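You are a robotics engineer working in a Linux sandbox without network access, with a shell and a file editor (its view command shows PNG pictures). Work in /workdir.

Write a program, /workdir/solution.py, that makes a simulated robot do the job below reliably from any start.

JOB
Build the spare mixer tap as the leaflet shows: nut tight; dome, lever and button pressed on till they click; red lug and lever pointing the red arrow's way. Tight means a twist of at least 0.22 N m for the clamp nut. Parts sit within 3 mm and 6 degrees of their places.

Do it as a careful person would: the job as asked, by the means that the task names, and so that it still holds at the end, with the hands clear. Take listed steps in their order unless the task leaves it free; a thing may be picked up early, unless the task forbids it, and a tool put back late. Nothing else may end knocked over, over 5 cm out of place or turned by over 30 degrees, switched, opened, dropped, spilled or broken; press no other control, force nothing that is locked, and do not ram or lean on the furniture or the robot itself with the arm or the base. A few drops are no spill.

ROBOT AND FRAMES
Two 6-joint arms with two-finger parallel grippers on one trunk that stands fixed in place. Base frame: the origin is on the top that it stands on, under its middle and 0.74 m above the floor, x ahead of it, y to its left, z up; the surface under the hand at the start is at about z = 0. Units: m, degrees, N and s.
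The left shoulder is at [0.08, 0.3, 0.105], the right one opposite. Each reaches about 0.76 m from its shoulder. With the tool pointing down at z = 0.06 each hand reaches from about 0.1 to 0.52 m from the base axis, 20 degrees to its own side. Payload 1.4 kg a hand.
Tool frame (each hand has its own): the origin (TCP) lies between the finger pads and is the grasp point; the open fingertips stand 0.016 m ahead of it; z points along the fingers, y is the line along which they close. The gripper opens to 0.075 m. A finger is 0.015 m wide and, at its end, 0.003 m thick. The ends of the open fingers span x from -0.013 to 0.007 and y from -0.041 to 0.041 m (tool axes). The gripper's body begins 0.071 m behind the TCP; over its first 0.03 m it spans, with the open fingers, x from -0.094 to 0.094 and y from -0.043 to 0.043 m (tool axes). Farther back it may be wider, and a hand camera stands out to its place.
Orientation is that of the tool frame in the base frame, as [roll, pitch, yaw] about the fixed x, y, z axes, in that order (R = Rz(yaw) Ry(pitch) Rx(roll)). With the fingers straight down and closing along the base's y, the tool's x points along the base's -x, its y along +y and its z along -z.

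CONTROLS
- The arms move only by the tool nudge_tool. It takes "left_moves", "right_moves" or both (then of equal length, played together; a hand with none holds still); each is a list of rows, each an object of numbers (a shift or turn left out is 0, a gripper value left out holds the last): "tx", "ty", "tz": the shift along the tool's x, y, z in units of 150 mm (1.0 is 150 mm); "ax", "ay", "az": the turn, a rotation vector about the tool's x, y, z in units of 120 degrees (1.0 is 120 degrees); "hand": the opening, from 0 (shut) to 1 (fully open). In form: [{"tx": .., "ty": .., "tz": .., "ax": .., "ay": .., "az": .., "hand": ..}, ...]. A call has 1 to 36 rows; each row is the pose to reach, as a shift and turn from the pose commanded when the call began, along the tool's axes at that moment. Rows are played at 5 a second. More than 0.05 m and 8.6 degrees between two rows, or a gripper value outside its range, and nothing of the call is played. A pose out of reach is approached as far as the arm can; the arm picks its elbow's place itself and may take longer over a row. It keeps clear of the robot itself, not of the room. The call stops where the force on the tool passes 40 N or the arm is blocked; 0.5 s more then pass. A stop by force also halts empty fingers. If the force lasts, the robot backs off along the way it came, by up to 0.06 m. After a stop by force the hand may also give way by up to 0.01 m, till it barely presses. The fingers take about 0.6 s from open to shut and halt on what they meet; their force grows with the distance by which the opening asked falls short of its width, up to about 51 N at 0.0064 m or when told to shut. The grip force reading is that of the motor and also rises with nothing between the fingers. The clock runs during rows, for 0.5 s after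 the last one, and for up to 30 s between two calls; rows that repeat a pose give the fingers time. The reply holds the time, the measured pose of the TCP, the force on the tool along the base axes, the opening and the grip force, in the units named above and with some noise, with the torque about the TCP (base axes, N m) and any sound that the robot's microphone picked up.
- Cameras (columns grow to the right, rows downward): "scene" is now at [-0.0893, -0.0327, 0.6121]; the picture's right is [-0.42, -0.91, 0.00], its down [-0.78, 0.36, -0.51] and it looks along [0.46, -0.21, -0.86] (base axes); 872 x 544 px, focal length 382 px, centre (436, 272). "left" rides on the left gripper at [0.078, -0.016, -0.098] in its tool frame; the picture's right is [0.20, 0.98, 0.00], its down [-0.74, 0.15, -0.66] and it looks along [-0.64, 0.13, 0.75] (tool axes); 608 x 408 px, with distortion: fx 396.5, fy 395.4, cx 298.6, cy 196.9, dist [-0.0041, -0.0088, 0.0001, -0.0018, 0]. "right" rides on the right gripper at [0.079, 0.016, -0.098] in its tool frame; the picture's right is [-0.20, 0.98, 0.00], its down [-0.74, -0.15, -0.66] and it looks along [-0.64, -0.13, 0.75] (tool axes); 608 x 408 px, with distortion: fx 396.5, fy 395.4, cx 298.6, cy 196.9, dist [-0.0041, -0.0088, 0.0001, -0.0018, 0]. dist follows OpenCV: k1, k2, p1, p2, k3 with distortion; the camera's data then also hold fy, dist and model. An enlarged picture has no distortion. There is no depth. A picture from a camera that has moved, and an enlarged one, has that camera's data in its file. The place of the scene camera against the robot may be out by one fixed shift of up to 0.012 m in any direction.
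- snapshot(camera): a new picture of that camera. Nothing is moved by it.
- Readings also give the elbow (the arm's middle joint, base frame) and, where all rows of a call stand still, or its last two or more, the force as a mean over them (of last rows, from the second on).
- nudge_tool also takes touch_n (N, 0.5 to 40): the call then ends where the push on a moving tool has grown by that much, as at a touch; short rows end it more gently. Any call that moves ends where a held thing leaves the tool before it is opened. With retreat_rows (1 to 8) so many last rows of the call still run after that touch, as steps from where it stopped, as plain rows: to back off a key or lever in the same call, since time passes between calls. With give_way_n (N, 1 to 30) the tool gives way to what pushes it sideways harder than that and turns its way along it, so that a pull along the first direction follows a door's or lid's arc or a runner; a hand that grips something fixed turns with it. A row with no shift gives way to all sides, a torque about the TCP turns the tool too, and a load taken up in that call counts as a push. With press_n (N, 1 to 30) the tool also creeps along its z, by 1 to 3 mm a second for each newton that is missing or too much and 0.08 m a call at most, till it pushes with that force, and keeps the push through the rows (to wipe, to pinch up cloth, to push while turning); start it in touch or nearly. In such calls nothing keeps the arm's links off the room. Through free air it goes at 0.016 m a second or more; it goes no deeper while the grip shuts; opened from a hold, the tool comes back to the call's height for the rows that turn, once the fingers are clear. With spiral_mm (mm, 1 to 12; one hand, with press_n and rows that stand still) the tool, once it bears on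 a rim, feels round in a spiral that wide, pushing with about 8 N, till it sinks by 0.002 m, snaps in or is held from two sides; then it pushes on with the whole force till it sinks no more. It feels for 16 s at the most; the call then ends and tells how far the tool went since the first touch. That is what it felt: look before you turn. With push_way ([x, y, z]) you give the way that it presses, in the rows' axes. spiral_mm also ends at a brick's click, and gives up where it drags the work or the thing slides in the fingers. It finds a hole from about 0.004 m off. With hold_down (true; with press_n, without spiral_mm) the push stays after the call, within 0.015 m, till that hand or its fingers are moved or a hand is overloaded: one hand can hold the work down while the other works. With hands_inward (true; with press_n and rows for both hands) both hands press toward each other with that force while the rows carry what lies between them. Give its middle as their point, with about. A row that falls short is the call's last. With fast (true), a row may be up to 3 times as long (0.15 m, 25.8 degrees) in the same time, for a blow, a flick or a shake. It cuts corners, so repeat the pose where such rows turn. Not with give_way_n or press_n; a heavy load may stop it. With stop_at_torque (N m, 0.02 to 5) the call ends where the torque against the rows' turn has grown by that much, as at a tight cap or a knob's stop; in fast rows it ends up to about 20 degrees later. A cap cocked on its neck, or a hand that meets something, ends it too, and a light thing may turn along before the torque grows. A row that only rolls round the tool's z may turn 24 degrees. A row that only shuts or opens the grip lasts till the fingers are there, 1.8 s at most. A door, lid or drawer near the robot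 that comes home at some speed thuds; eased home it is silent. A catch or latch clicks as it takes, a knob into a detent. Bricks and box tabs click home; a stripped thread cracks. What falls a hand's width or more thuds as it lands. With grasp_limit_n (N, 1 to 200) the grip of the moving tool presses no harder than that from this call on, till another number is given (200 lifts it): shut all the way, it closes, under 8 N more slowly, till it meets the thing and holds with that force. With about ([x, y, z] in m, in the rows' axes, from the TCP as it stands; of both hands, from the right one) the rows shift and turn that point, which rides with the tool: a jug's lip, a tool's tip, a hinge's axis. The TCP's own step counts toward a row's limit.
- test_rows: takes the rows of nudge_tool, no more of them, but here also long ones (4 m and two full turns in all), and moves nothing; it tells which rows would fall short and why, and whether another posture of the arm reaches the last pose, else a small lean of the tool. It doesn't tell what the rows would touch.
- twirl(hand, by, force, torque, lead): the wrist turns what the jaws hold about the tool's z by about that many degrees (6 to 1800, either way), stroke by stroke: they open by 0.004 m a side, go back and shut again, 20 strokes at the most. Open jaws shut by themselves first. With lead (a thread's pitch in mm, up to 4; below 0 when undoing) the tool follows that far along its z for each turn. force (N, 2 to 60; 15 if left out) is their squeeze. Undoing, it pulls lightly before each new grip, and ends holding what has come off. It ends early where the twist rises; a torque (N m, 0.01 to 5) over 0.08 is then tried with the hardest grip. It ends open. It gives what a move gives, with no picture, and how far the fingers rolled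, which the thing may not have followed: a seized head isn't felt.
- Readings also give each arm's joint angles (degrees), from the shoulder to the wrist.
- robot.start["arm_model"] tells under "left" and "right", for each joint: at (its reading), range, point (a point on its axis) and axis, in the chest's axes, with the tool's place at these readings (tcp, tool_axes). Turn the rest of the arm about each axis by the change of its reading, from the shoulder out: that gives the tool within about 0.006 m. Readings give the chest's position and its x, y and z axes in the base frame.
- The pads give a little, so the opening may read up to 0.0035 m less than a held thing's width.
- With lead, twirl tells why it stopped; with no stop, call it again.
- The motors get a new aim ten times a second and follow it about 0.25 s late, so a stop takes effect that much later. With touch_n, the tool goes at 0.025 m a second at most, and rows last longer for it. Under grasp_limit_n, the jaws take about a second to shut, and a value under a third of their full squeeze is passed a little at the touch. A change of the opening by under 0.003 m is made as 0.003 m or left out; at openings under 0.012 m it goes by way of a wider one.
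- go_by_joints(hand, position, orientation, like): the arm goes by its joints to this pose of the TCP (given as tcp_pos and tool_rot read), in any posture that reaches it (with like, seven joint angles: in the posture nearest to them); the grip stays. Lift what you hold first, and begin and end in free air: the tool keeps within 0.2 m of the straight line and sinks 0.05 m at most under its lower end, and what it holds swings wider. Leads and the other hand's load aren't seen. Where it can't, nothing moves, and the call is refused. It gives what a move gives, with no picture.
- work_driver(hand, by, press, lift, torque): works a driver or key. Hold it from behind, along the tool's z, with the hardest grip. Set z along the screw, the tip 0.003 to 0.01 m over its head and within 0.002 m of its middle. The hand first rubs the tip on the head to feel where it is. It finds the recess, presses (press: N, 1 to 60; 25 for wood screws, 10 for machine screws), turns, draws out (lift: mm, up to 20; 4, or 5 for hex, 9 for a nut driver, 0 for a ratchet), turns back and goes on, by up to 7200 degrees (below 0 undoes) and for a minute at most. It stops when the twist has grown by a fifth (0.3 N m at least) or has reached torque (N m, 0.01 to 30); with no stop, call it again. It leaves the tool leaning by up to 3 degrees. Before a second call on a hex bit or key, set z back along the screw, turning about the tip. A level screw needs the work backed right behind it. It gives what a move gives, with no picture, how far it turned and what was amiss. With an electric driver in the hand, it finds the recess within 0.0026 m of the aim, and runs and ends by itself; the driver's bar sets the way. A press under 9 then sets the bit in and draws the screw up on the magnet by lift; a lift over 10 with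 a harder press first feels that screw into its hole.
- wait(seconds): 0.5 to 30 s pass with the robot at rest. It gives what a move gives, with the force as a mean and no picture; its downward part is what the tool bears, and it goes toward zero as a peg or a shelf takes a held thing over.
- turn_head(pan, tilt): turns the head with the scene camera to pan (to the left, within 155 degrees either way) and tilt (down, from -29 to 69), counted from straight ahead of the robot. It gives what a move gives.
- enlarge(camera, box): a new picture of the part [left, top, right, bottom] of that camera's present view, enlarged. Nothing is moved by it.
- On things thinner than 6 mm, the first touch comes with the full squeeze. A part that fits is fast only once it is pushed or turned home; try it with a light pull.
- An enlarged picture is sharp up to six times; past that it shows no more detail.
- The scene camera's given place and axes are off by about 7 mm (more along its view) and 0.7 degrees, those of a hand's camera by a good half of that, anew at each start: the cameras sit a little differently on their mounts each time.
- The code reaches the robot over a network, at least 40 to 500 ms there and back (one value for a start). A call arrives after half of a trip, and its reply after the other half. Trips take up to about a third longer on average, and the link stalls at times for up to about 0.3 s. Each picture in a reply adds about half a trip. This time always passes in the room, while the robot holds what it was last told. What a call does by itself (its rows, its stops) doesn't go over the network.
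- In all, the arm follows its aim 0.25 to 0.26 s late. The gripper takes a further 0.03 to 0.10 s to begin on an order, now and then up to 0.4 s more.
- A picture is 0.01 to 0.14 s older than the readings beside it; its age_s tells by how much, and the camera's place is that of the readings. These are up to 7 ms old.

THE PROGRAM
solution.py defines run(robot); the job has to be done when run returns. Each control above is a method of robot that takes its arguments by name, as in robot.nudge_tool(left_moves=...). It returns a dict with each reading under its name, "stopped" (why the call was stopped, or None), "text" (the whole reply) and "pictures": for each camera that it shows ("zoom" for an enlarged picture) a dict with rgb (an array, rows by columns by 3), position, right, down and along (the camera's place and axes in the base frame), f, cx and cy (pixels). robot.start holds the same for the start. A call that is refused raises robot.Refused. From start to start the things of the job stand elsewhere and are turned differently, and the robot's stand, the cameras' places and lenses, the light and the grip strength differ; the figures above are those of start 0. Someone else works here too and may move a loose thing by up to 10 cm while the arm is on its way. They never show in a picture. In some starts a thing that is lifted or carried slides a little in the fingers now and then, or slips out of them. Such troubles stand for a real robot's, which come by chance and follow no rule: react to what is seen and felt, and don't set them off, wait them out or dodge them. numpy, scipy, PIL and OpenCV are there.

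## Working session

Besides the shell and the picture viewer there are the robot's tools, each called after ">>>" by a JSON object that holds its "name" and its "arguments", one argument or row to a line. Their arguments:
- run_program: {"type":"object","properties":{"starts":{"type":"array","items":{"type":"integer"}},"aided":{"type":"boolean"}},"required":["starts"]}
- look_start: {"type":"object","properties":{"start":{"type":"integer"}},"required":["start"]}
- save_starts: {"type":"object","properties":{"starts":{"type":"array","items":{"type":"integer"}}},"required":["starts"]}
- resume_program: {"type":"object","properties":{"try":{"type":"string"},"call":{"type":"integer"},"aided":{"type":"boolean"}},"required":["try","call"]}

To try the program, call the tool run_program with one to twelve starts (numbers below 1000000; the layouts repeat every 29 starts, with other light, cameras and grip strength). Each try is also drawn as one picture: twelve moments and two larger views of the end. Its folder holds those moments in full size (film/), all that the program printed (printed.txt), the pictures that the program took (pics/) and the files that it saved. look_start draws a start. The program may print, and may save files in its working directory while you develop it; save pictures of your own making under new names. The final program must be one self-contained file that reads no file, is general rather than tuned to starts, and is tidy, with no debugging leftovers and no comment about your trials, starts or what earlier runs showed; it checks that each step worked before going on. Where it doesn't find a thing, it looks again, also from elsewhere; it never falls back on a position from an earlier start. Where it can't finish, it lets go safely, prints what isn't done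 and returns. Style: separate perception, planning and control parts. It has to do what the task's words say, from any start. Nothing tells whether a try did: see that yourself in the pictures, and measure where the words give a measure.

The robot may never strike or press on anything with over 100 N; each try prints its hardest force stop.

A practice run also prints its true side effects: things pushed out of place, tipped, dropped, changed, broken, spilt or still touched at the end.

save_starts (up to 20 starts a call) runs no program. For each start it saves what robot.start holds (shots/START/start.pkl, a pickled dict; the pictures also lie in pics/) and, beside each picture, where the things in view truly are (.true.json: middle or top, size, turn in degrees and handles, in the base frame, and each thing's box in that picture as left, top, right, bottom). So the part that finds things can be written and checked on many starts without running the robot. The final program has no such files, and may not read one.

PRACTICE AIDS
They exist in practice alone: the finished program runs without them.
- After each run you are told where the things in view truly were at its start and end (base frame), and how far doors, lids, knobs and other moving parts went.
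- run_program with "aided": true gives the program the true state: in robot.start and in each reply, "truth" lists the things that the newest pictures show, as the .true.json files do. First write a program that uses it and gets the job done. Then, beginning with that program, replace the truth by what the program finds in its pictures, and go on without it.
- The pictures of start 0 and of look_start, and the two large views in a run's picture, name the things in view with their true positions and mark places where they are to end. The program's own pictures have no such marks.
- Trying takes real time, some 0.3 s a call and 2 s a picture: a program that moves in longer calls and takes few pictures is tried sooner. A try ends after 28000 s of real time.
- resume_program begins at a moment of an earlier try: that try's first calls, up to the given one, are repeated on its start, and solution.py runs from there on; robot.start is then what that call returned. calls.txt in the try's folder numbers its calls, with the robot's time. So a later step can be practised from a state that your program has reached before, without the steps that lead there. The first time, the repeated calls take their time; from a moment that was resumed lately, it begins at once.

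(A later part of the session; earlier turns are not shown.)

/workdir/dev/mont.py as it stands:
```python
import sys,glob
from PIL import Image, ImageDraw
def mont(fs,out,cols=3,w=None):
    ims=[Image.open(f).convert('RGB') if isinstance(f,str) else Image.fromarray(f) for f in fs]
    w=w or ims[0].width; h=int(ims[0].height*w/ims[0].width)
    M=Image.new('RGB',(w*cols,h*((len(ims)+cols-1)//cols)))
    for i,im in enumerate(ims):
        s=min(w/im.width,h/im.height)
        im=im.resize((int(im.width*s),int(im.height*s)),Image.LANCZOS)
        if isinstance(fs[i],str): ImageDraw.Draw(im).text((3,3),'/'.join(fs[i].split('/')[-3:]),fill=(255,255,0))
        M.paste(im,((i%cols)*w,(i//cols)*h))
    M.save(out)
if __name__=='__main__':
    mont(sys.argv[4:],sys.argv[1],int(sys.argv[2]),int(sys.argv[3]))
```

```bash
cd /workdir; cat dev/hooks.py; cat dev/lib.py
```

```text
# ---------------- development hooks ----------------
import pickle, base64, zlib, traceback, time
np.set_printoptions(precision=2, suppress=True, linewidth=200)
LOG = []; CALLS = [0]; NOTES = []
OUT = open('out.txt', 'w'); _print = print
def print(*a, **k):
    _print(*a, file=OUT); OUT.flush()
    t = ' '.join(map(str, a))
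    if 'trying again' in t or 'clearing up' in t or 'Not done' in t or 'is built' in t: NOTES.append('%d %s' % (CALLS[0], t.replace('; trying again', '')))
SHAPES = {s.name: s for s in (BOARD, GASKET, PLATE, SPOUT, RING, CARTRIDGE, NUT, DOME, LEVER, BUTTON, STAND, LEAFLET, REST)}
U6 = np.r_[[1e3] * 3, [1 / DEG] * 3]
_call = Rig.call
def _logged(self, name, **a):
    r = _call(self, name, **a); CALLS[0] += 1
    e = {k: v for k, v in r.items() if k != 'pictures'}
    LOG.append(dict(n=CALLS[0], name=name, args=a, r=e))
    for c, p in r.get('pictures', {}).items():
        q = dict(p); q['rgb'] = cv2.imencode('.webp', p['rgb'], [cv2.IMWRITE_WEBP_QUALITY, 101])[1]; LOG[-1]['pic'] = q
    x = [l for l in r['text'].split('\n') if l and not l.startswith(('left_', 'right_', 'chest', 'head', 'time', 'right joints', 'left joints', 'truth'))]
    if r['stopped'] or (x and name not in ('snapshot', 'enlarge')): print('  [%d %.1f] %s %s' % (CALLS[0], r['time_s'], r['stopped'], ' | '.join(x)[:300]))
    return r
Rig.call = _logged
_pic = Hand.picture
def _picture(self, around=None):
    v = _pic(self, around); v.n = CALLS[0]
    LOG[-1].update(C=v.T, side=self.side, mount=self.arm.mount, q=self.q(), opening=self.opening(), world=world_of(WORKER[0]))
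    return v
Hand.picture = _picture
WORKER = [None]
def world_of(w):
    return dict(things=[(t.shape.name, t.T, t.fitted) for t in w.room.things],
                loads={s: (w.room.things.index(h.load), h.held) for s, h in w.hands.items() if h.load in w.room.things})
def draw_fit(tag, *fits):
    view = fits[0].scene(fits[0].x)[0][0]; im = view.rgb.copy()
    for f in fits:
        for t, hits in zip(getattr(f, 'traces', []), getattr(f, 'hits', [])):
            for p, h in zip(t.uv, hits):
                cv2.circle(im, (int(p[0] * 8), int(p[1] * 8)), 9, (0, 255, 255) if h else (255, 0, 255), -1, cv2.LINE_AA, 3)
    cv2.putText(im, '%d %s %s' % (CALLS[0], tag, ' '.join('%.2f' % f.support for f in fits)), (4, 18), 0, .6, (255, 255, 0), 2)
    cv2.imwrite('fit_%03d_%s.jpg' % (CALLS[0], tag), im[:, :, ::-1])
def wrap_fn(name, after):
    f = globals()[name]
    def g(*a, **k):
        r = f(*a, **k); after(r, *a, **k); return r
    globals()[name] = g
def wrap_method(cls, name, after=None, before=None):
    f = getattr(cls, name)
    def g(*a, **k):
        if before: before(*a, **k)
        r = f(*a, **k)
        if after: after(r, *a, **k)
        return r
    setattr(cls, name, g)
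def now(): return '[%d %.0fs]' % (CALLS[0], WORKER[0].rig.readings['time_s'])
wrap_fn('sight_board', lambda r, *a: (print(now(), 'board', '%.2f' % r[1].support, r[1].count, r[1].x * U6), draw_fit('board', r[1])))
wrap_fn('locate', lambda r, *a: (print(now(), 'locate', '%.2f' % r[1].support, r[1].count, r[1].x * U6), draw_fit('loc', r[1])))
wrap_fn('find_mount', lambda r, told, views: print(now(), 'mount', offset(told, r) * U6))
def save_state(w, tag):
    st = dict(calls=CALLS[0], world=world_of(w), walls=w.room.walls, mat=w.room.mat, head={k: v for k, v in w.head.__dict__.items() if k != 'rig'},
              lenses={k: dict(v.__dict__, rgb=None, _slopes=None) for k, v in w.rig.lenses.items()},
              hands={s: ({k: v for k, v in h.__dict__.items() if k not in ('rig', 'arm', 'load')}, h.arm.__dict__) for s, h in w.hands.items()})
    pickle.dump(st, open('state_%03d_%s.pkl' % (CALLS[0], tag.replace(' ', '_')), 'wb'))
def load_state(w, blob):
    st = pickle.loads(zlib.decompress(base64.b64decode(blob))); CALLS[0] = st['calls']
    w.room.things = [Thing(SHAPES[n], T, f) for n, T, f in st['world']['things']]
    w.room.walls, w.room.mat, w.room.board = st['walls'], st['mat'], w.room.all(BOARD, True)[0]
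    for k, d in st['lenses'].items():
        w.rig.lenses[k] = object.__new__(View); w.rig.lenses[k].__dict__.update(d)
    if 'head' in st: w.head.__dict__.update(st['head'])
    else: w.head.told = w.rig.lenses['scene'].told; w.head.error = inv(w.head.told) @ st['eye']
    for s, (h, a) in st['hands'].items():
        w.hands[s].__dict__.update(h); w.hands[s].__dict__.setdefault('doubt', 0); w.hands[s].arm.__dict__.update(a)
    for s, (i, h) in st['world']['loads'].items(): w.hands[s].load, w.hands[s].held = w.room.things[i], h
TRUE_SHAPES = {'mixer tap body': BOARD, 'deck gasket': GASKET, 'deck plate': PLATE, 'swivel spout': SPOUT, 'bearing ring': RING, 'tap cartridge': CARTRIDGE, 'clamp nut': NUT, 'dome cover': DOME, 'steel lever': LEVER, 'lever button': BUTTON, 'spout stand': STAND, 'leaflet': LEAFLET, 'plate rest': REST}
def truths(r):
    t = r.get('truth', []); return t['things'] if isinstance(t, dict) else t
def thing_of(t):
    sh = TRUE_SHAPES[t['name']]; yaw = t['yaw'] * DEG
    R = turn_z(yaw if sh in (STAND, REST) else yaw + 90 * DEG if sh is LEAFLET else yaw - 90 * DEG)
    mid = sh.middle
    if sh is SPOUT:
        mid = np.array([.0855, 0, .063]); R = R @ (turn_y(t['tilt'] * DEG) if t['tilt'] < 60 else turn_x(90 * DEG))
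    T = pose(t['centre']) @ R @ pose(-mid)
    if sh is not SPOUT and t['tilt'] < 3: T[2, 3] = t['foot_top_z'][0]
    return Thing(sh, T)
def show_truth(w, name=None):
    r = w.rig.call('snapshot', camera='scene')
    for t in truths(r):
        if t['name'] in TRUE_SHAPES and (name is None or TRUE_SHAPES[t['name']].name == name): print('   truth', t['name'], t['centre'], t['yaw'], t['tilt'], t['foot_top_z'], {k: v for k, v in t.items() if k not in ('name', 'centre', 'yaw', 'tilt', 'foot_top_z', 'box', 'size')})
def state(h, tag=''):
    print('  ', now(), tag, 'miss', offset(h.arm.tool(h.goal), h.tool()) * U6, 'F', h.reading('force'), 'M', h.reading('moment'), 'op %.1f' % (h.opening() * 1e3), h.reading('gripper_force'))
JOB=[None]
def dev_main(robot, body):
    if STATE:
        dummy = dict(rgb=np.zeros((4, 4, 3), np.uint8), f=1, cx=1, cy=1, right=(1, 0, 0), down=(0, 1, 0), along=(0, 0, 1), position=(0, 0, 0))
        robot.start['pictures'] = {k: dummy for k in ('left', 'right', 'scene')}
    job = JOB[0] = Job(robot); w = WORKER[0] = job.worker
    if STATE:
        load_state(w, STATE); job.done = sum(t.fitted for t in w.room.things) - 1
    try: body(job)
    except Exception: traceback.print_exc(file=OUT); NOTES.append('EXC ' + traceback.format_exc()[-300:])
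    pickle.dump(LOG, open('log.pkl', 'wb'))
    OUT.close()
    _print('done', job.done, ' | '.join(NOTES)[-900:])

_watch = Head.picture
def _watched(self, around=None):
    v = _watch(self, around); v.n = CALLS[0]; w = WORKER[0]
    LOG[-1].update(C=v.T, side='scene', world=world_of(w), tools={s: (h.tool(), h.opening()) for s, h in w.hands.items()}, qs={s: h.q() for s, h in w.hands.items()})
    return v
Head.picture = _watched
wrap_fn('locate_held',lambda r,*a:(print(now(),'held %.2f'%r[1].support,r[1].count,r[1].x*U6),draw_fit('held',r[1])))
wrap_fn('locate_fit',lambda r,v,b,*a:print(now(),'tap',offset(b@shift(z=.13),r[0]@shift(z=.13))*U6,r[1] is not None))
wrap_method(Hand,'settle',lambda r,h,*a,**k:state(h,'settled'))
wrap_method(Hand,'fingers',lambda r,h,*a,**k:state(h,'fingers'))
def wrap_static(name,after):
    f=getattr(Worker,name)
    def g(*a,**k):
        r=f(*a,**k);after(r,*a,**k);return r
    setattr(Worker,name,staticmethod(g))
wrap_static('lower',lambda r,h,T,*a,**k:state(h,'lower to %.1f lag %.1f'%(T[2,3]*1e3,r*1e3)))
wrap_static('bear_down',lambda r,h,T,*a,**k:state(h,'bear %s at %.1f lag %.1f'%(np.array(a),T[2,3]*1e3,r*1e3)))
wrap_static('feel_round',lambda r,h,T,*a,**k:(state(h,'feel %s off %s'%(r,offset(T,h.part())*U6)),NOTES.append('%d feel %s %s'%(CALLS[0],h.load.shape.name[:4],r))))
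wrap_method(Hand,'through',lambda r,h,*a,**k:state(h,'travel'))
wrap_static('draw_tight',lambda r,h,*a,**k:state(h,'draw_tight %s'%r))
_follow=Hand.follow
def _followed(self,path,push=0.0,*a,**k):
    _follow(self,path,push,*a,**k)
    if np.linalg.norm((push+np.zeros(6))[:3])>5 or 'stop_at_torque' in k: state(self,'push %.0f'%np.linalg.norm(push[:3]))
Hand.follow=_followed

wrap_fn('locate_on_tap',lambda r,v,b,tap,sh,*a:(print(now(),'ontap',sh.name,'%.2f'%r[1].support,r[1].count,untwist(r[0])*U6),draw_fit('ontap',r[1])))
wrap_fn('plan_carry',lambda r,room,th,*a:print('==',now(),th.shape.name,th.T[:3,3]*1e3,r.side,'%.1f'%r.cost,r.grasp,None if r.spot is None else r.spot[:3,3]*1e3))
wrap_fn('best_spout_yaw',lambda r,*a:print('== spout yaw',r/DEG))
def _tr(w,name):
    if 'truth' in w.rig.readings:
        for t in truths(w.rig.readings):
            if t['name'] in TRUE_SHAPES and TRUE_SHAPES[t['name']].name==name: print('   truth', t['name'], t['centre'], t['yaw'], t['tilt'], t['foot_top_z'])
wrap_method(Surveyor,'inspect',lambda r,s,th,step:_tr(s.worker,th.shape.name))
wrap_method(Job,'mount',before=lambda j,step:save_state(j.worker,step.shape.name))
wrap_method(Worker,'tighten',before=lambda w,*a:save_state(w,'tighten'))
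wrap_method(Worker,'swivel',before=lambda w,sp,st,yaw:print('== swivel',now(),yaw_of(inv(w.room.board.T)@sp.T)/DEG,'to',yaw/DEG))
wrap_method(Worker,'press_on_top',before=lambda w,*a:print('== press on top',now()))
def whole(job):
    try:
        if not STATE: job.prepare()
        job.build(); print('The tap is built.')
    except Trouble as trouble: job.give_up(trouble)

def _seated_look(home,w,h,step,home0):
    keep=h.held.copy();b=w.look_at_fit(h,step.home+.02,.003)
    ray=unit(home[:3,3]-h.camera()[:3,3])
    print('   BIAS',step.shape.name,'felt',offset(home0,h.tool()@keep)*U6,'seen',None if b is None else offset(b@shift(z=step.home),h.part())[:3]*1e3,'ray',ray)
    h.held=keep
wrap_method(Worker,'slide_on',_seated_look)
import glob,json,pickle,sys,time,os
for _f in sorted(glob.glob('/workdir/src/[a-y]_*.py')):
    exec(compile(open(_f).read(),_f,'exec'))
from PIL import Image
from mont import mont
np.set_printoptions(precision=4,suppress=True,linewidth=170)
def load(png):
    j=json.load(open(png[:-4]+'.json'));j['rgb']=np.array(Image.open(png).convert('RGB'));return View(j)
def draw(view,things,scale=1,blockers=(),crop=False,img=None):
    im=cv2.resize(view.rgb,None,fx=scale,fy=scale,interpolation=cv2.INTER_CUBIC) if img is None else img
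    allp=[]
    for m,T in things:
        t=Trace(view,m,T,[(a,b) for a,b in things if a is not m]+list(blockers))
        if not len(t.uv):continue
        o,s=view.edges_across(t.uv,t.normals,2);hit=((abs(o)<1.2)&(s>.2)).any(1)
        for p,h in zip(t.uv,hit):
            q=(p+.5)*scale-.5;allp.append(q)
            cv2.circle(im,(int(round(q[0]*8)),int(round(q[1]*8))),8,(0,255,255) if h else (255,0,255),-1,cv2.LINE_AA,3)
    if crop and allp:
        a=np.maximum(np.min(allp,0)-25,0).astype(int);b=(np.max(allp,0)+25).astype(int);im=im[a[1]:b[1],a[0]:b[0]]
    return np.ascontiguousarray(im)
def bundle(items,build,p0,ps,widths=(4,3,2,1.4,1,.7,.7),pose_s=[.01]*3+[.05]*3,verbose=True,count=500):
    """items: list of dict(view,T,blockers); fits the shape parameters and every pose"""
    p=np.array(p0,float);p0=p.copy();ps=np.array(ps,float);n=len(p)
    for w in widths:
        D=[];cache={}
        for it in items:
            key=it.get('op');bb=build if key is None else build(key)
            if key not in cache:
                m=bb(p);cache[key]=m,[bb(p+np.eye(n)[i]*1e-2) if ps[i]>0 else m for i in range(n)]
            m,ms=cache[key]
            v,T=it['view'],it['T'];t=Trace(v,m,T,it.get('blockers',()),count)
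            if len(t.uv)<10: D.append(None);continue
            P=t.points(m)
            Jp=np.stack([((v.pixels(apply(moved(T,s),P))-t.uv)*t.normals).sum(1)/1e-5 for s in np.eye(6)*1e-5],1)
            Js=np.stack([((v.pixels(apply(T,t.points(mm)))-t.uv)*t.normals).sum(1)/1e-2 for mm in ms],1)
            o,s=v.edges_across(t.uv,t.normals,int(3*w+2));D.append([Jp,Js,o,s,np.zeros(6)])
        dp=np.zeros(n);Pp=np.diag(np.maximum(ps,1e-6)**-2.)
        for k in range(6):
            sig=max(.6,w*(1-.08*k));H=Pp.copy();g=-Pp@(p+dp-p0);keep=[]
            for d,it in zip(D,items):
                if d is None:keep.append(None);continue
                Jp,Js,o,s,dx=d;miss=o-(Jp@dx+Js@dp)[:,None];od=s*np.exp(-.5*(miss/sig)**2);tr=od/(od.sum(1,keepdims=True)+.12)
                W=tr.sum(1)/sig**2/4;r=(tr*miss).sum(1)/sig**2/4
                PP=np.diag(np.array(it.get('s',pose_s))**-2.)
                A=np.linalg.inv(Jp.T@(Jp*W[:,None])+PP);Bm=Jp.T@(Js*W[:,None]);gp=Jp.T@r-PP@dx
                H+=Js.T@(Js*W[:,None])-Bm.T@A@Bm;g+=Js.T@r-Bm.T@A@gp;keep.append((A,Bm,gp))
                it['support']=float(((abs(miss)<1.2)&(s>.2)).any(1).mean())
            st=np.linalg.solve(H,g);dp+=st
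            for d,kp in zip(D,keep):
                if d is not None:d[4]+=kp[0]@(kp[2]-kp[1]@st)
        p+=dp
        for d,it in zip(D,items):
            if d is not None:it['T']=moved(it['T'],d[4])
    if verbose:print('p',p.round(2),'\n sd',np.sqrt(np.diag(np.linalg.inv(H))).round(2),'\n support',np.round([it.get('support',0) for it in items],2))
    return p
def tool_of(r,side): return pose(r[side+'_tcp_pos'],Rotation.from_euler('xyz',r[side+'_tool_rot'],degrees=True).as_matrix())
def things(r):
    t=r['truth'];return t['things'] if isinstance(t,dict) else t
def rectify(view,T,x0,x1,y0,y1,px=4,grid=10,gain=1):
    """picture warped onto the plane z=0 of pose T (camera frame), mm ranges; x right, y up"""
    xs=np.arange(x0,x1,1/px);ys=np.arange(y1,y0,-1/px);X,Y=np.meshgrid(xs,ys)
    uv=view.pixels(apply(T,np.stack([X,Y,0*X],-1)*MM)).astype(np.float32)
    im=cv2.remap(view.rgb,uv,None,cv2.INTER_CUBIC)
    if gain!=1: im=(255*(im/255.)**(1/gain)).astype(np.uint8)
    o=im.copy()
    for g in range(int(np.ceil(x0/grid))*grid,int(x1),grid):
        cv2.line(o,(int((g-x0)*px),0),(int((g-x0)*px),im.shape[0]),(255,0,0) if g==0 else (0,255,255),1)
    for g in range(int(np.ceil(y0/grid))*grid,int(y1),grid):
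        cv2.line(o,(0,int((y1-g)*px)),(im.shape[1],int((y1-g)*px)),(255,0,0) if g==0 else (0,255,255),1)
    im=cv2.addWeighted(im,.7,o,.3,0)
    for g in range(int(np.ceil(x0/grid/2))*grid*2,int(x1),grid*2): cv2.putText(im,str(g),(int((g-x0)*px)+1,12),0,.4,(255,255,0),1)
    for g in range(int(np.ceil(y0/grid/2))*grid*2,int(y1),grid*2): cv2.putText(im,str(g),(1,int((y1-g)*px)-1),0,.4,(255,255,0),1)
    return im
TRUE_SHAPES={'mixer tap body':BOARD,'deck gasket':GASKET,'deck plate':PLATE,'swivel spout':SPOUT,'bearing ring':RING,'tap cartridge':CARTRIDGE,'clamp nut':NUT,'dome cover':DOME,'steel lever':LEVER,'lever button':BUTTON,'spout stand':STAND,'leaflet':LEAFLET,'plate rest':REST}
def thing_of(t):
    sh=TRUE_SHAPES[t['name']];yaw=t['yaw']*DEG
    if sh in(STAND,): R=turn_z(yaw)
    elif sh is REST: R=turn_z(yaw)
    elif sh is LEAFLET: R=turn_z(yaw+90*DEG)
    else: R=turn_z(yaw-90*DEG)
    mid=sh.middle
    if sh is SPOUT:
        mid=np.array([.0855,0,.063]);R=R@(turn_y(t['tilt']*DEG) if t['tilt']<60 else turn_x(90*DEG))
    T=pose(t['centre'])@R@pose(-mid)
    if sh is not SPOUT and t['tilt']<3: T[2,3]=t['foot_top_z'][0]
    return Thing(sh,T)
def layout(st):
    out=[]
    for c in('scene','left','right'):
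        for t in json.load(open(f'/workdir/shots/{st}/pics/000_{c}.true.json'))['things']:
            if t['name'] in TRUE_SHAPES and abs(t['centre'][1])<.8 and not any(o['name']==t['name'] and o['centre']==t['centre'] for o in out): out.append(t)
    return [thing_of(t) for t in out]
U6=np.r_[[1e3]*3,[1/DEG]*3]
SHAPES={s.name:s for s in TRUE_SHAPES.values()}
def log(run):
    L=pickle.load(open(sorted(glob.glob(f'/workdir/runs/{run}*'))[0]+'/log.pkl','rb'));return L
def view_of(e):
    p=dict(e['pic']);p['rgb']=cv2.imdecode(p['rgb'],1);v=View(p)
    if 'C' in e:v.T=e['C']
    return v
def track(L,side,start):
    """per nudge: commanded joints of all rows, measured joints after"""
    aim=tool_of(start,side);out=[];B=inv(ARM_BASES[side])
    for e in L:
        rows=e['args'].get(side+'_moves')
        if e['name']!='nudge_tool' or not rows:continue
        P=[aim@twist(np.array([r[k] for k in ROW_KEYS])*ROW_UNITS) for r in rows]
        m=tool_of(e['r'],side);out.append((e['n'],inverse(B@np.array([aim]+P),True),inverse(B@m,True),e))
        aim=m if e['r']['stopped'] else P[-1]
    return out
def scatter(sets,out,cols=3,size=420):
    ims=[]
    for title,x,y,xr,yr in sets:
        im=np.full((size*2//3,size,3),255,np.uint8);H,W=im.shape[:2]
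        fx=lambda v:int((v-xr[0])/(xr[1]-xr[0])*W);fy=lambda v:int(H-(v-yr[0])/(yr[1]-yr[0])*H)
        for g in np.linspace(*xr,9):cv2.line(im,(fx(g),0),(fx(g),H),(225,225,225));cv2.putText(im,'%.2g'%g,(fx(g),H-3),0,.35,(0,0,0))
        for g in np.linspace(*yr,9):cv2.line(im,(0,fy(g)),(W,fy(g)),(225,225,225));cv2.putText(im,'%.2g'%g,(2,fy(g)),0,.35,(0,0,0))
        for a,b in zip(x,y):cv2.circle(im,(fx(np.clip(a,*xr)),fy(np.clip(b,*yr))),2,(200,0,0),-1)
        cv2.putText(im,title,(40,15),0,.5,(0,0,200));ims.append(im)
    mont(ims,out,cols,size)
def jr(r,side):
    a=np.array(r[side+'_joint angles']);s=-1 if side=='left' else 1
    return np.array([s*a[0],a[1],a[3]-90,a[4],s*(90-a[5]),s*a[6]])*DEG
def items_from(run,name,ns,mesh,reach=.012,tilt=.006,yaw=.03):
    L=log(run);out=[]
    for n in ns:
        e=L[[x['n'] for x in L].index(n)];v=view_of(e);W=e['world'];fing=(fingers_at(e['opening']),inv(e['mount']))
        ld=W['loads'].get(e['side'])
        if ld and W['things'][ld[0]][0]==name:T=e['C']@inv(e['mount'])@ld[1];tl=.08
        else:T=min([t[1] for t in W['things'] if t[0]==name],key=lambda T:norm(T[:3,3]-apply(e['C']@inv(e['mount']),[0,0,.05])));tl=tilt
        T,f=locate(v,mesh,T,[reach/2]*3+[tl,tl,yaw],[fing],reach)
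        out.append(dict(view=v,T=inv(v.T)@T,blockers=[fing],T0=T,n=n,e=e))
    return out
def room_of(path):
    st=pickle.load(open(glob.glob('/workdir/runs/'+path)[0],'rb'));room=Room()
    room.things=[Thing(SHAPES[n],T,f) for n,T,f in st['world']['things']];room.walls,room.mat,room.board=st['walls'],st['mat'],room.all(BOARD,True)[0]
    for s,(h,a) in st['hands'].items():
        room.arms[s]=object.__new__(ArmModel);room.arms[s].__dict__.update(a)
    return room,st
def start_of(n): return pickle.load(open(f'/workdir/shots/{n}/start.pkl','rb'))
```

```bash
cd /workdir; ls runs | tail -30; ls runs/017_start0 | head -50
```

```text
005_start8
006_start8
007_start8
008_start24
008_start27
009_start24
010_start15
010_start24
010_start28
010_start3
011_start24
011_start27
011_start28
012_start28
013_start28
014_start28
015_start28
016_start28
017_start0
017_start1
017_start10
017_start11
017_start2
017_start3
017_start4
017_start5
017_start6
017_start7
017_start8
017_start9
calls.txt
film
film.png
fit_052_board.jpg
fit_053_board.jpg
fit_060_board.jpg
fit_062_board.jpg
fit_064_board.jpg
fit_066_board.jpg
fit_068_board.jpg
fit_076_board.jpg
fit_078_board.jpg
fit_080_board.jpg
fit_082_board.jpg
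fit_084_board.jpg
fit_087_loc.jpg
fit_095_held.jpg
fit_097_held.jpg
fit_103_held.jpg
fit_108_ontap.jpg
fit_111_loc.jpg
fit_121_held.jpg
fit_125_held.jpg
fit_134_held.jpg
fit_139_ontap.jpg
fit_141_loc.jpg
fit_150_held.jpg
fit_154_held.jpg
fit_184_held.jpg
fit_188_held.jpg
fit_192_held.jpg
fit_198_held.jpg
fit_203_ontap.jpg
fit_205_loc.jpg
fit_223_loc.jpg
fit_233_loc.jpg
fit_243_loc.jpg
fit_253_loc.jpg
fit_263_loc.jpg
fit_273_loc.jpg
fit_283_loc.jpg
log.pkl
out.txt
pics
printed.txt
solution.py
state_085_gasket.pkl
state_108_deck_plate.pkl
state_139_bearing_ring.pkl
state_203_spout.pkl
```

```bash
cd /workdir; ls runs/017_start0/pics | head -60; cat dev/mont.py; cat runs/017_start0/pics/$(ls runs/017_start0/pics | grep json | head -1) | head -c 1200
```

```text
000_left.json
000_left.png
000_right.json
000_right.png
000_scene.json
000_scene.png
005_scene.json
005_scene.png
006_zoom.json
006_zoom.png
007_zoom.json
007_zoom.png
008_zoom.json
008_zoom.png
009_zoom.json
009_zoom.png
010_zoom.json
010_zoom.png
011_zoom.json
011_zoom.png
012_zoom.json
012_zoom.png
013_zoom.json
013_zoom.png
014_zoom.json
014_zoom.png
017_scene.json
017_scene.png
018_zoom.json
018_zoom.png
019_zoom.json
019_zoom.png
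020_zoom.json
020_zoom.png
021_zoom.json
021_zoom.png
022_zoom.json
022_zoom.png
023_zoom.json
023_zoom.png
024_zoom.json
024_zoom.png
025_zoom.json
025_zoom.png
026_zoom.json
026_zoom.png
028_scene.json
028_scene.png
029_zoom.json
029_zoom.png
030_zoom.json
030_zoom.png
031_zoom.json
031_zoom.png
032_zoom.json
032_zoom.png
033_zoom.json
033_zoom.png
034_zoom.json
034_zoom.png
import sys,glob
from PIL import Image, ImageDraw
def mont(fs,out,cols=3,w=None):
    ims=[Image.open(f).convert('RGB') if isinstance(f,str) else Image.fromarray(f) for f in fs]
    w=w or ims[0].width; h=int(ims[0].height*w/ims[0].width)
    M=Image.new('RGB',(w*cols,h*((len(ims)+cols-1)//cols)))
    for i,im in enumerate(ims):
        s=min(w/im.width,h/im.height)
        im=im.resize((int(im.width*s),int(im.height*s)),Image.LANCZOS)
        if isinstance(fs[i],str): ImageDraw.Draw(im).text((3,3),'/'.join(fs[i].split('/')[-3:]),fill=(255,255,0))
        M.paste(im,((i%cols)*w,(i//cols)*h))
    M.save(out)
if __name__=='__main__':
    mont(sys.argv[4:],sys.argv[1],int(sys.argv[2]),int(sys.argv[3]))
{"position": [0.3172, 0.282, 0.2146], "right": [-0.2046, 0.9788, 0.0027], "down": [0.7644, 0.1581, 0.625], "along": [0.6113, 0.1299, -0.7806], "f": 396.5, "cx": 298.6, "cy": 196.9, "fy": 395.4, "dist": [-0.0041, -0.0088, 0.0001, -0.0018, 0], "model": "radial", "age_s": 0.03}
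```

```bash
cd /workdir/dev; python mont.py /tmp/m.png 3 660 $(for s in 0 1 2 3; do ls ../runs/017_start$s/pics/*_scene.png | sed -n 2,4p; done); for s in 0 5 11; do ls ../runs/017_start$s/pics/*_scene.png | head -5; done
```

```text
../runs/017_start0/pics/000_scene.png
../runs/017_start0/pics/005_scene.png
../runs/017_start0/pics/017_scene.png
../runs/017_start0/pics/028_scene.png
../runs/017_start0/pics/207_scene.png
../runs/017_start5/pics/000_scene.png
../runs/017_start5/pics/005_scene.png
../runs/017_start5/pics/016_scene.png
../runs/017_start5/pics/027_scene.png
../runs/017_start5/pics/448_scene.png
../runs/017_start11/pics/000_scene.png
../runs/017_start11/pics/005_scene.png
../runs/017_start11/pics/017_scene.png
../runs/017_start11/pics/029_scene.png
../runs/017_start11/pics/150_scene.png
```

View /tmp/m.png

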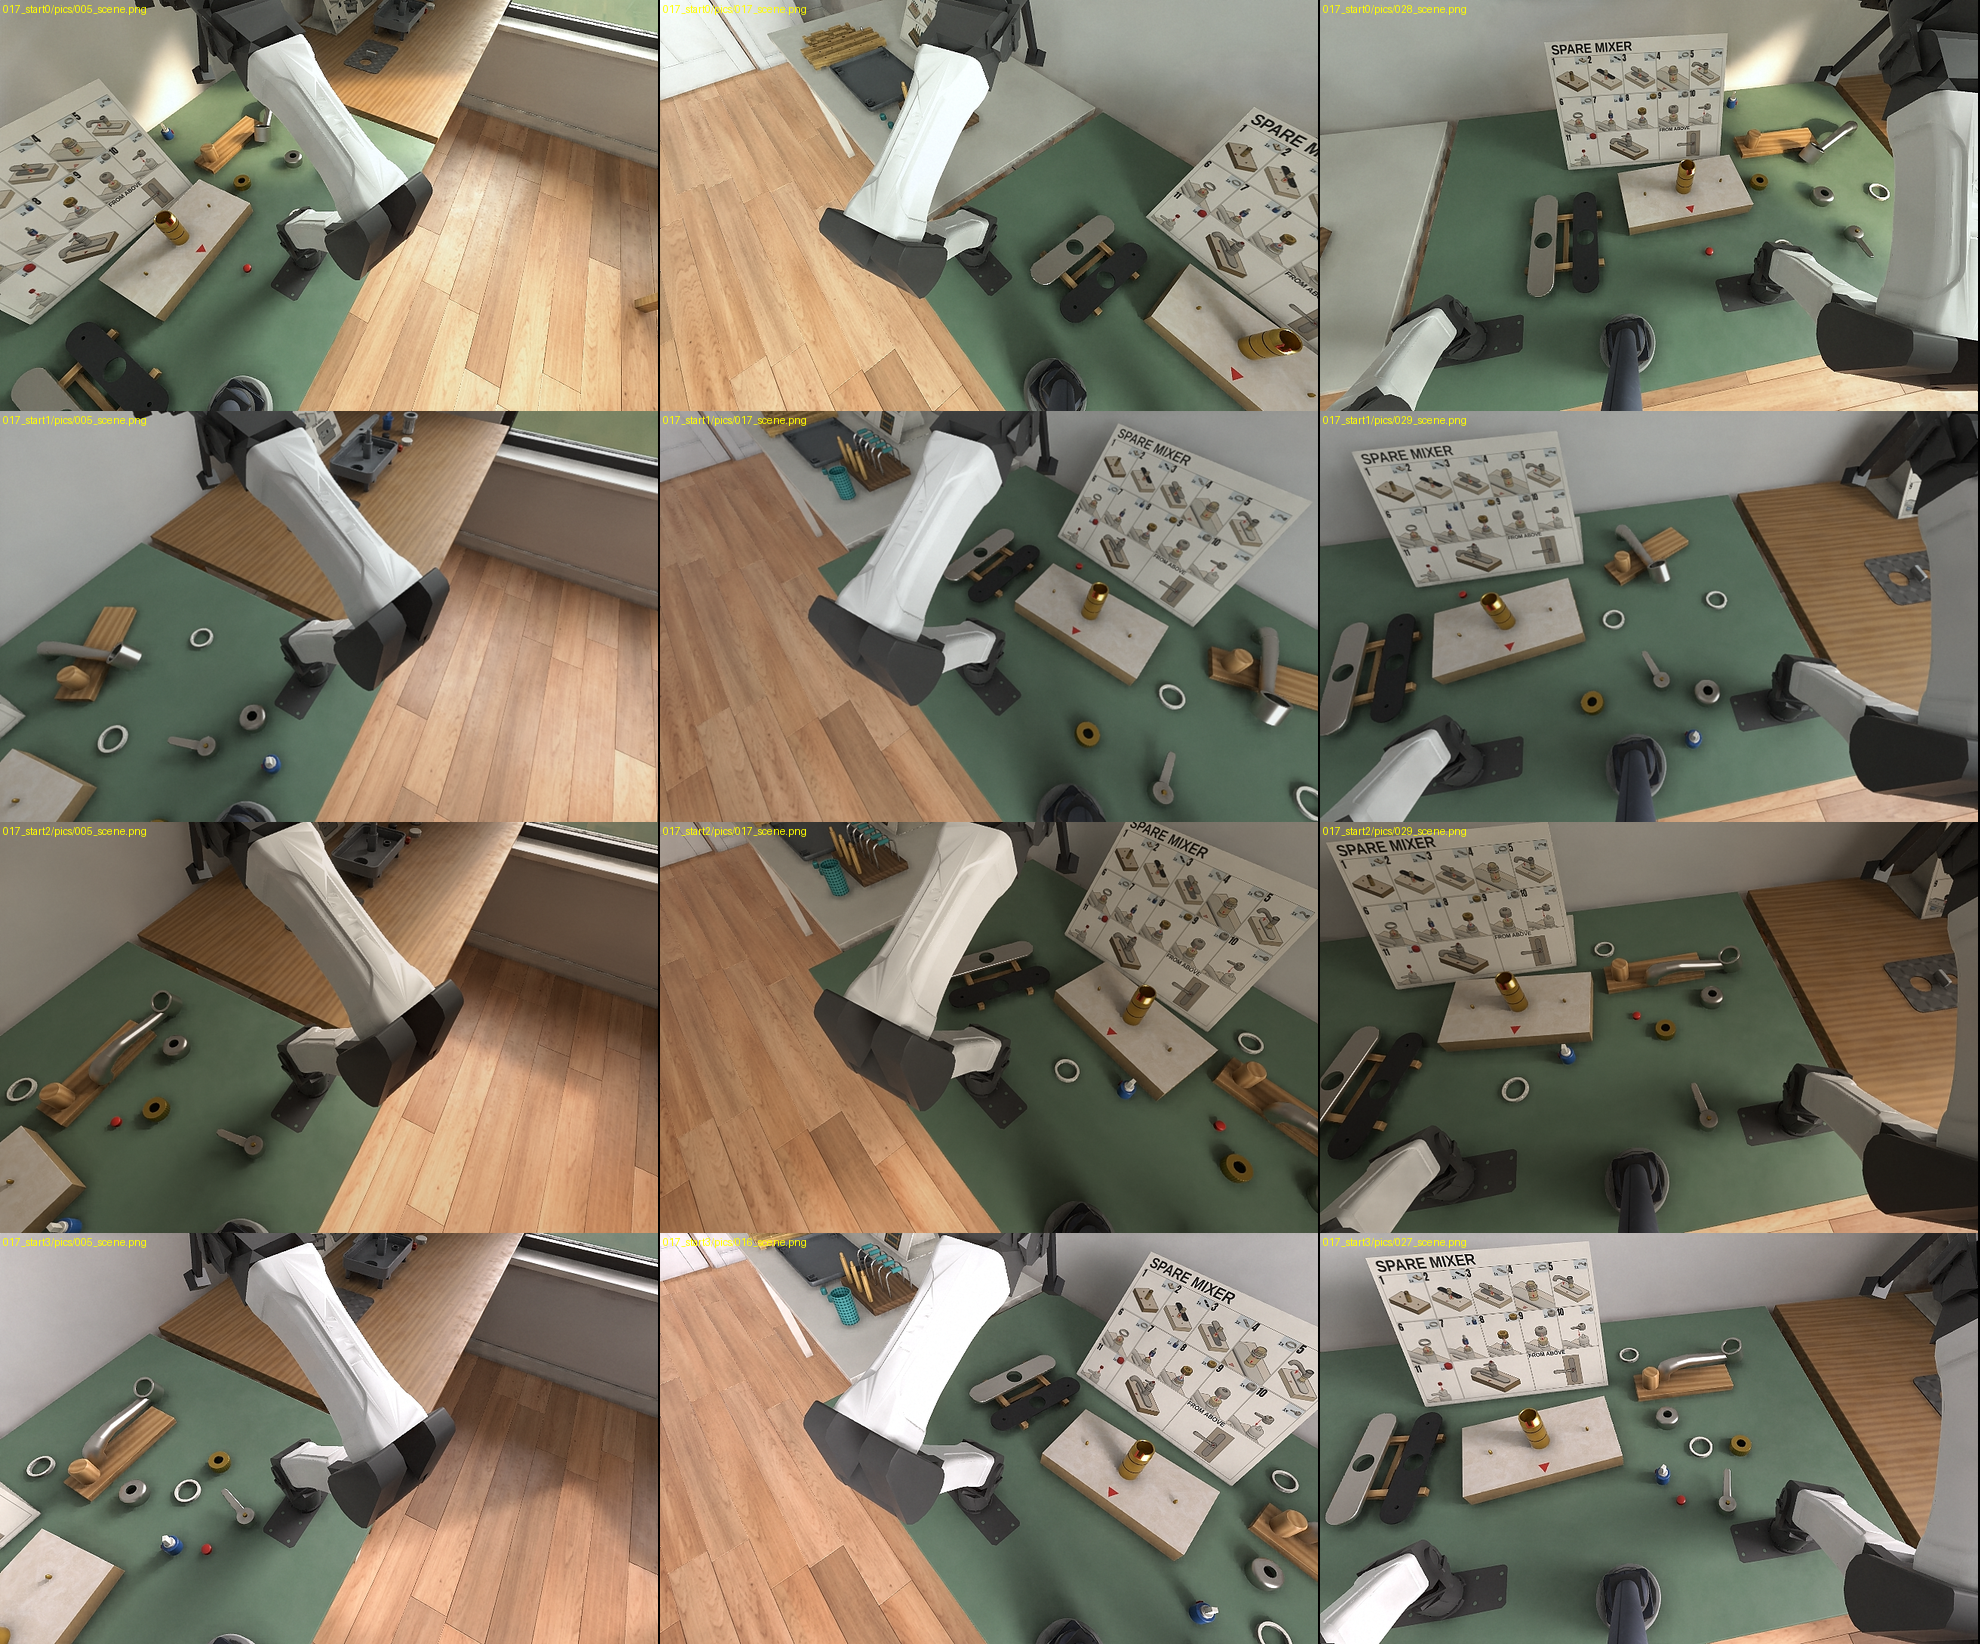

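```bash
cd /workdir/dev; python mont.py /tmp/m.png 3 660 $(for s in 4 5 6 7 8 9 10 11; do ls ../runs/017_start$s/pics/*_scene.png | sed -n 4p; done) ../shots/16/pics/000_scene.png ../shots/17/pics/000_scene.png ../shots/22/pics/000_scene.png ../shots/26/pics/000_scene.png; cat ../shots/1/pics/000_scene.true.json | head -c 1500; ls ../runs/017_start4/pics | grep true | head
```

```text
{"time_s": 0.0, "things": [{"name": "mixer tap body", "centre": [0.329, 0.231, 0.064], "size": [0.3, 0.16, 0.127], "yaw": -81.0, "tilt": 0, "foot_top_z": [0.0, 0.127], "box": [321, 141, 508, 251]}, {"name": "deck gasket", "centre": [0.29, 0.468, 0.016], "size": [0.254, 0.056, 0.004], "yaw": 6.0, "tilt": 0, "foot_top_z": [0.014, 0.018], "box": [250, 130, 327, 232]}, {"name": "deck plate", "centre": [0.28, 0.559, 0.02], "size": [0.252, 0.055, 0.011], "yaw": 6.0, "tilt": 0, "foot_top_z": [0.014, 0.025], "box": [202, 126, 262, 219]}, {"name": "bearing ring", "centre": [0.317, 0.003, 0.004], "size": [0.048, 0.048, 0.008], "yaw": -156.0, "tilt": 0, "foot_top_z": [0.0, 0.008], "box": [524, 229, 554, 256]}, {"name": "swivel spout", "centre": [0.5, -0.089, 0.028], "size": [0.049, 0.22, 0.126], "yaw": 112.0, "tilt": 33, "foot_top_z": [-0.085, 0.14], "box": [592, 124, 650, 226]}, {"name": "bearing ring", "centre": [0.327, -0.247, 0.004], "size": [0.048, 0.048, 0.008], "yaw": -91.0, "tilt": 0, "foot_top_z": [0.0, 0.008], "box": [675, 270, 709, 299]}, {"name": "tap cartridge", "centre": [0.029, -0.107, 0.026], "size": [0.028, 0.031, 0.052], "yaw": 132.0, "tilt": 0, "foot_top_z": [0.0, 0.052], "box": [555, 423, 581, 449]}, {"name": "clamp nut", "centre": [0.129, 0.066, 0.009], "size": [0.043, 0.043, 0.018], "yaw": 5.0, "tilt": 0, "foot_top_z": [0.0, 0.018], "box": [453, 311, 483, 342]}, {"name": "dome cover",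 "centre": [0.107, -0.158, 0.013], "size": [0.05, 0.05, 0.026], "yaw": -9.0, "tilt
```

View /tmp/m.png

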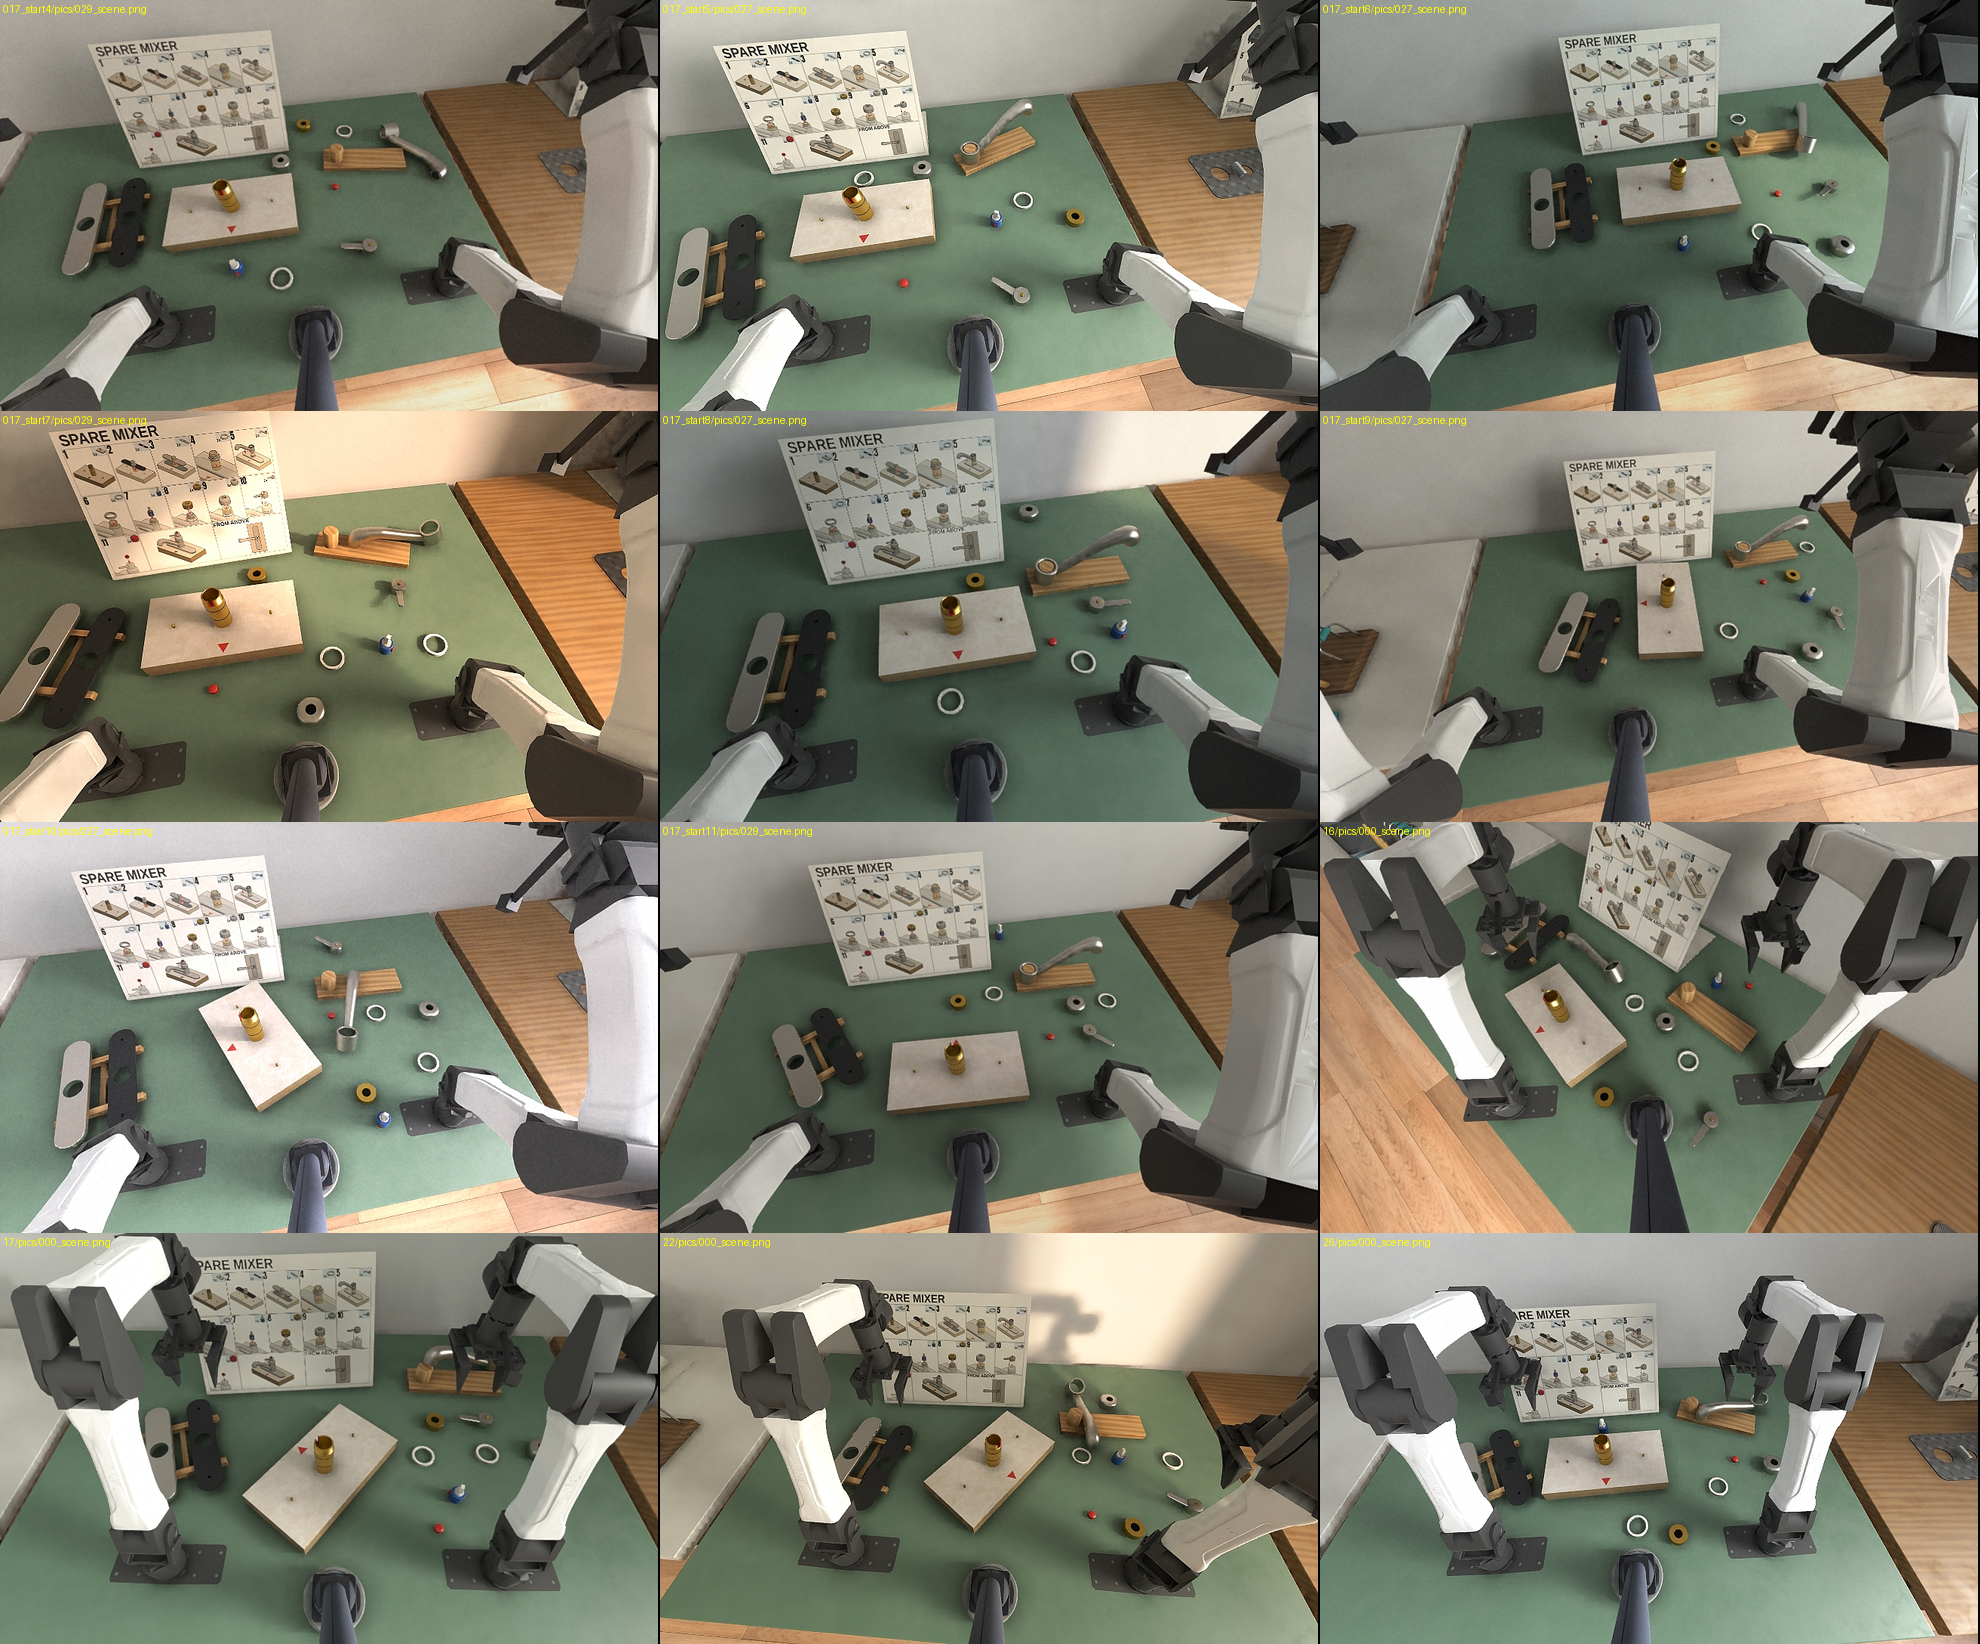

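```bash
cd /workdir/runs; for s in 0 1 2 3 4 5 6 7 8 9 10 11; do echo "--$s"; grep -h "moved\|MOVED\|slipped" 017_start$s/out.txt | cut -c1-160 | uniq | head -6; done; grep -c "" 017_start*/calls.txt
```

```text
--0
the spout slipped out of the fingers; trying again
   moved spout [ 373.76 -552.44   11.73] [ 442.97 -533.26   27.  ] [(66, [-0.049, 0.102])]
--1
--2
--3
--4
--5
   moved lever [  74.98 -104.93    0.  ] [  -2.72 -145.04    0.  ] [(0, [0.0, 0.034])]
--6
--7
   moved cartridge [ 211.16 -185.84    0.  ] [ 284.03 -166.73    0.  ] [(0, [0.0, 0.052])]
--8
--9
--10
--11
   moved cartridge [ 500.4  -265.16    0.  ] [ 541.39 -315.13    0.  ] [(0, [0.0, 0.052])]
   moved lever [ 329.09 -195.5     0.34] [ 321.04 -196.      0.  ] [(0, [0.0, 0.034])]
   moved lever [ 328.28 -195.21    0.17] [ 320.04 -196.      0.  ] [(0, [0.0, 0.034])]
   moved lever [ 329.28 -195.97    0.14] [ 321.04 -197.      0.  ] [(0, [0.0, 0.034])]
017_start0/calls.txt:297
017_start1/calls.txt:128
017_start10/calls.txt:134
017_start11/calls.txt:791
017_start2/calls.txt:546
017_start3/calls.txt:468
017_start4/calls.txt:365
017_start5/calls.txt:549
017_start6/calls.txt:625
017_start7/calls.txt:580
017_start8/calls.txt:660
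017_start9/calls.txt:692
```

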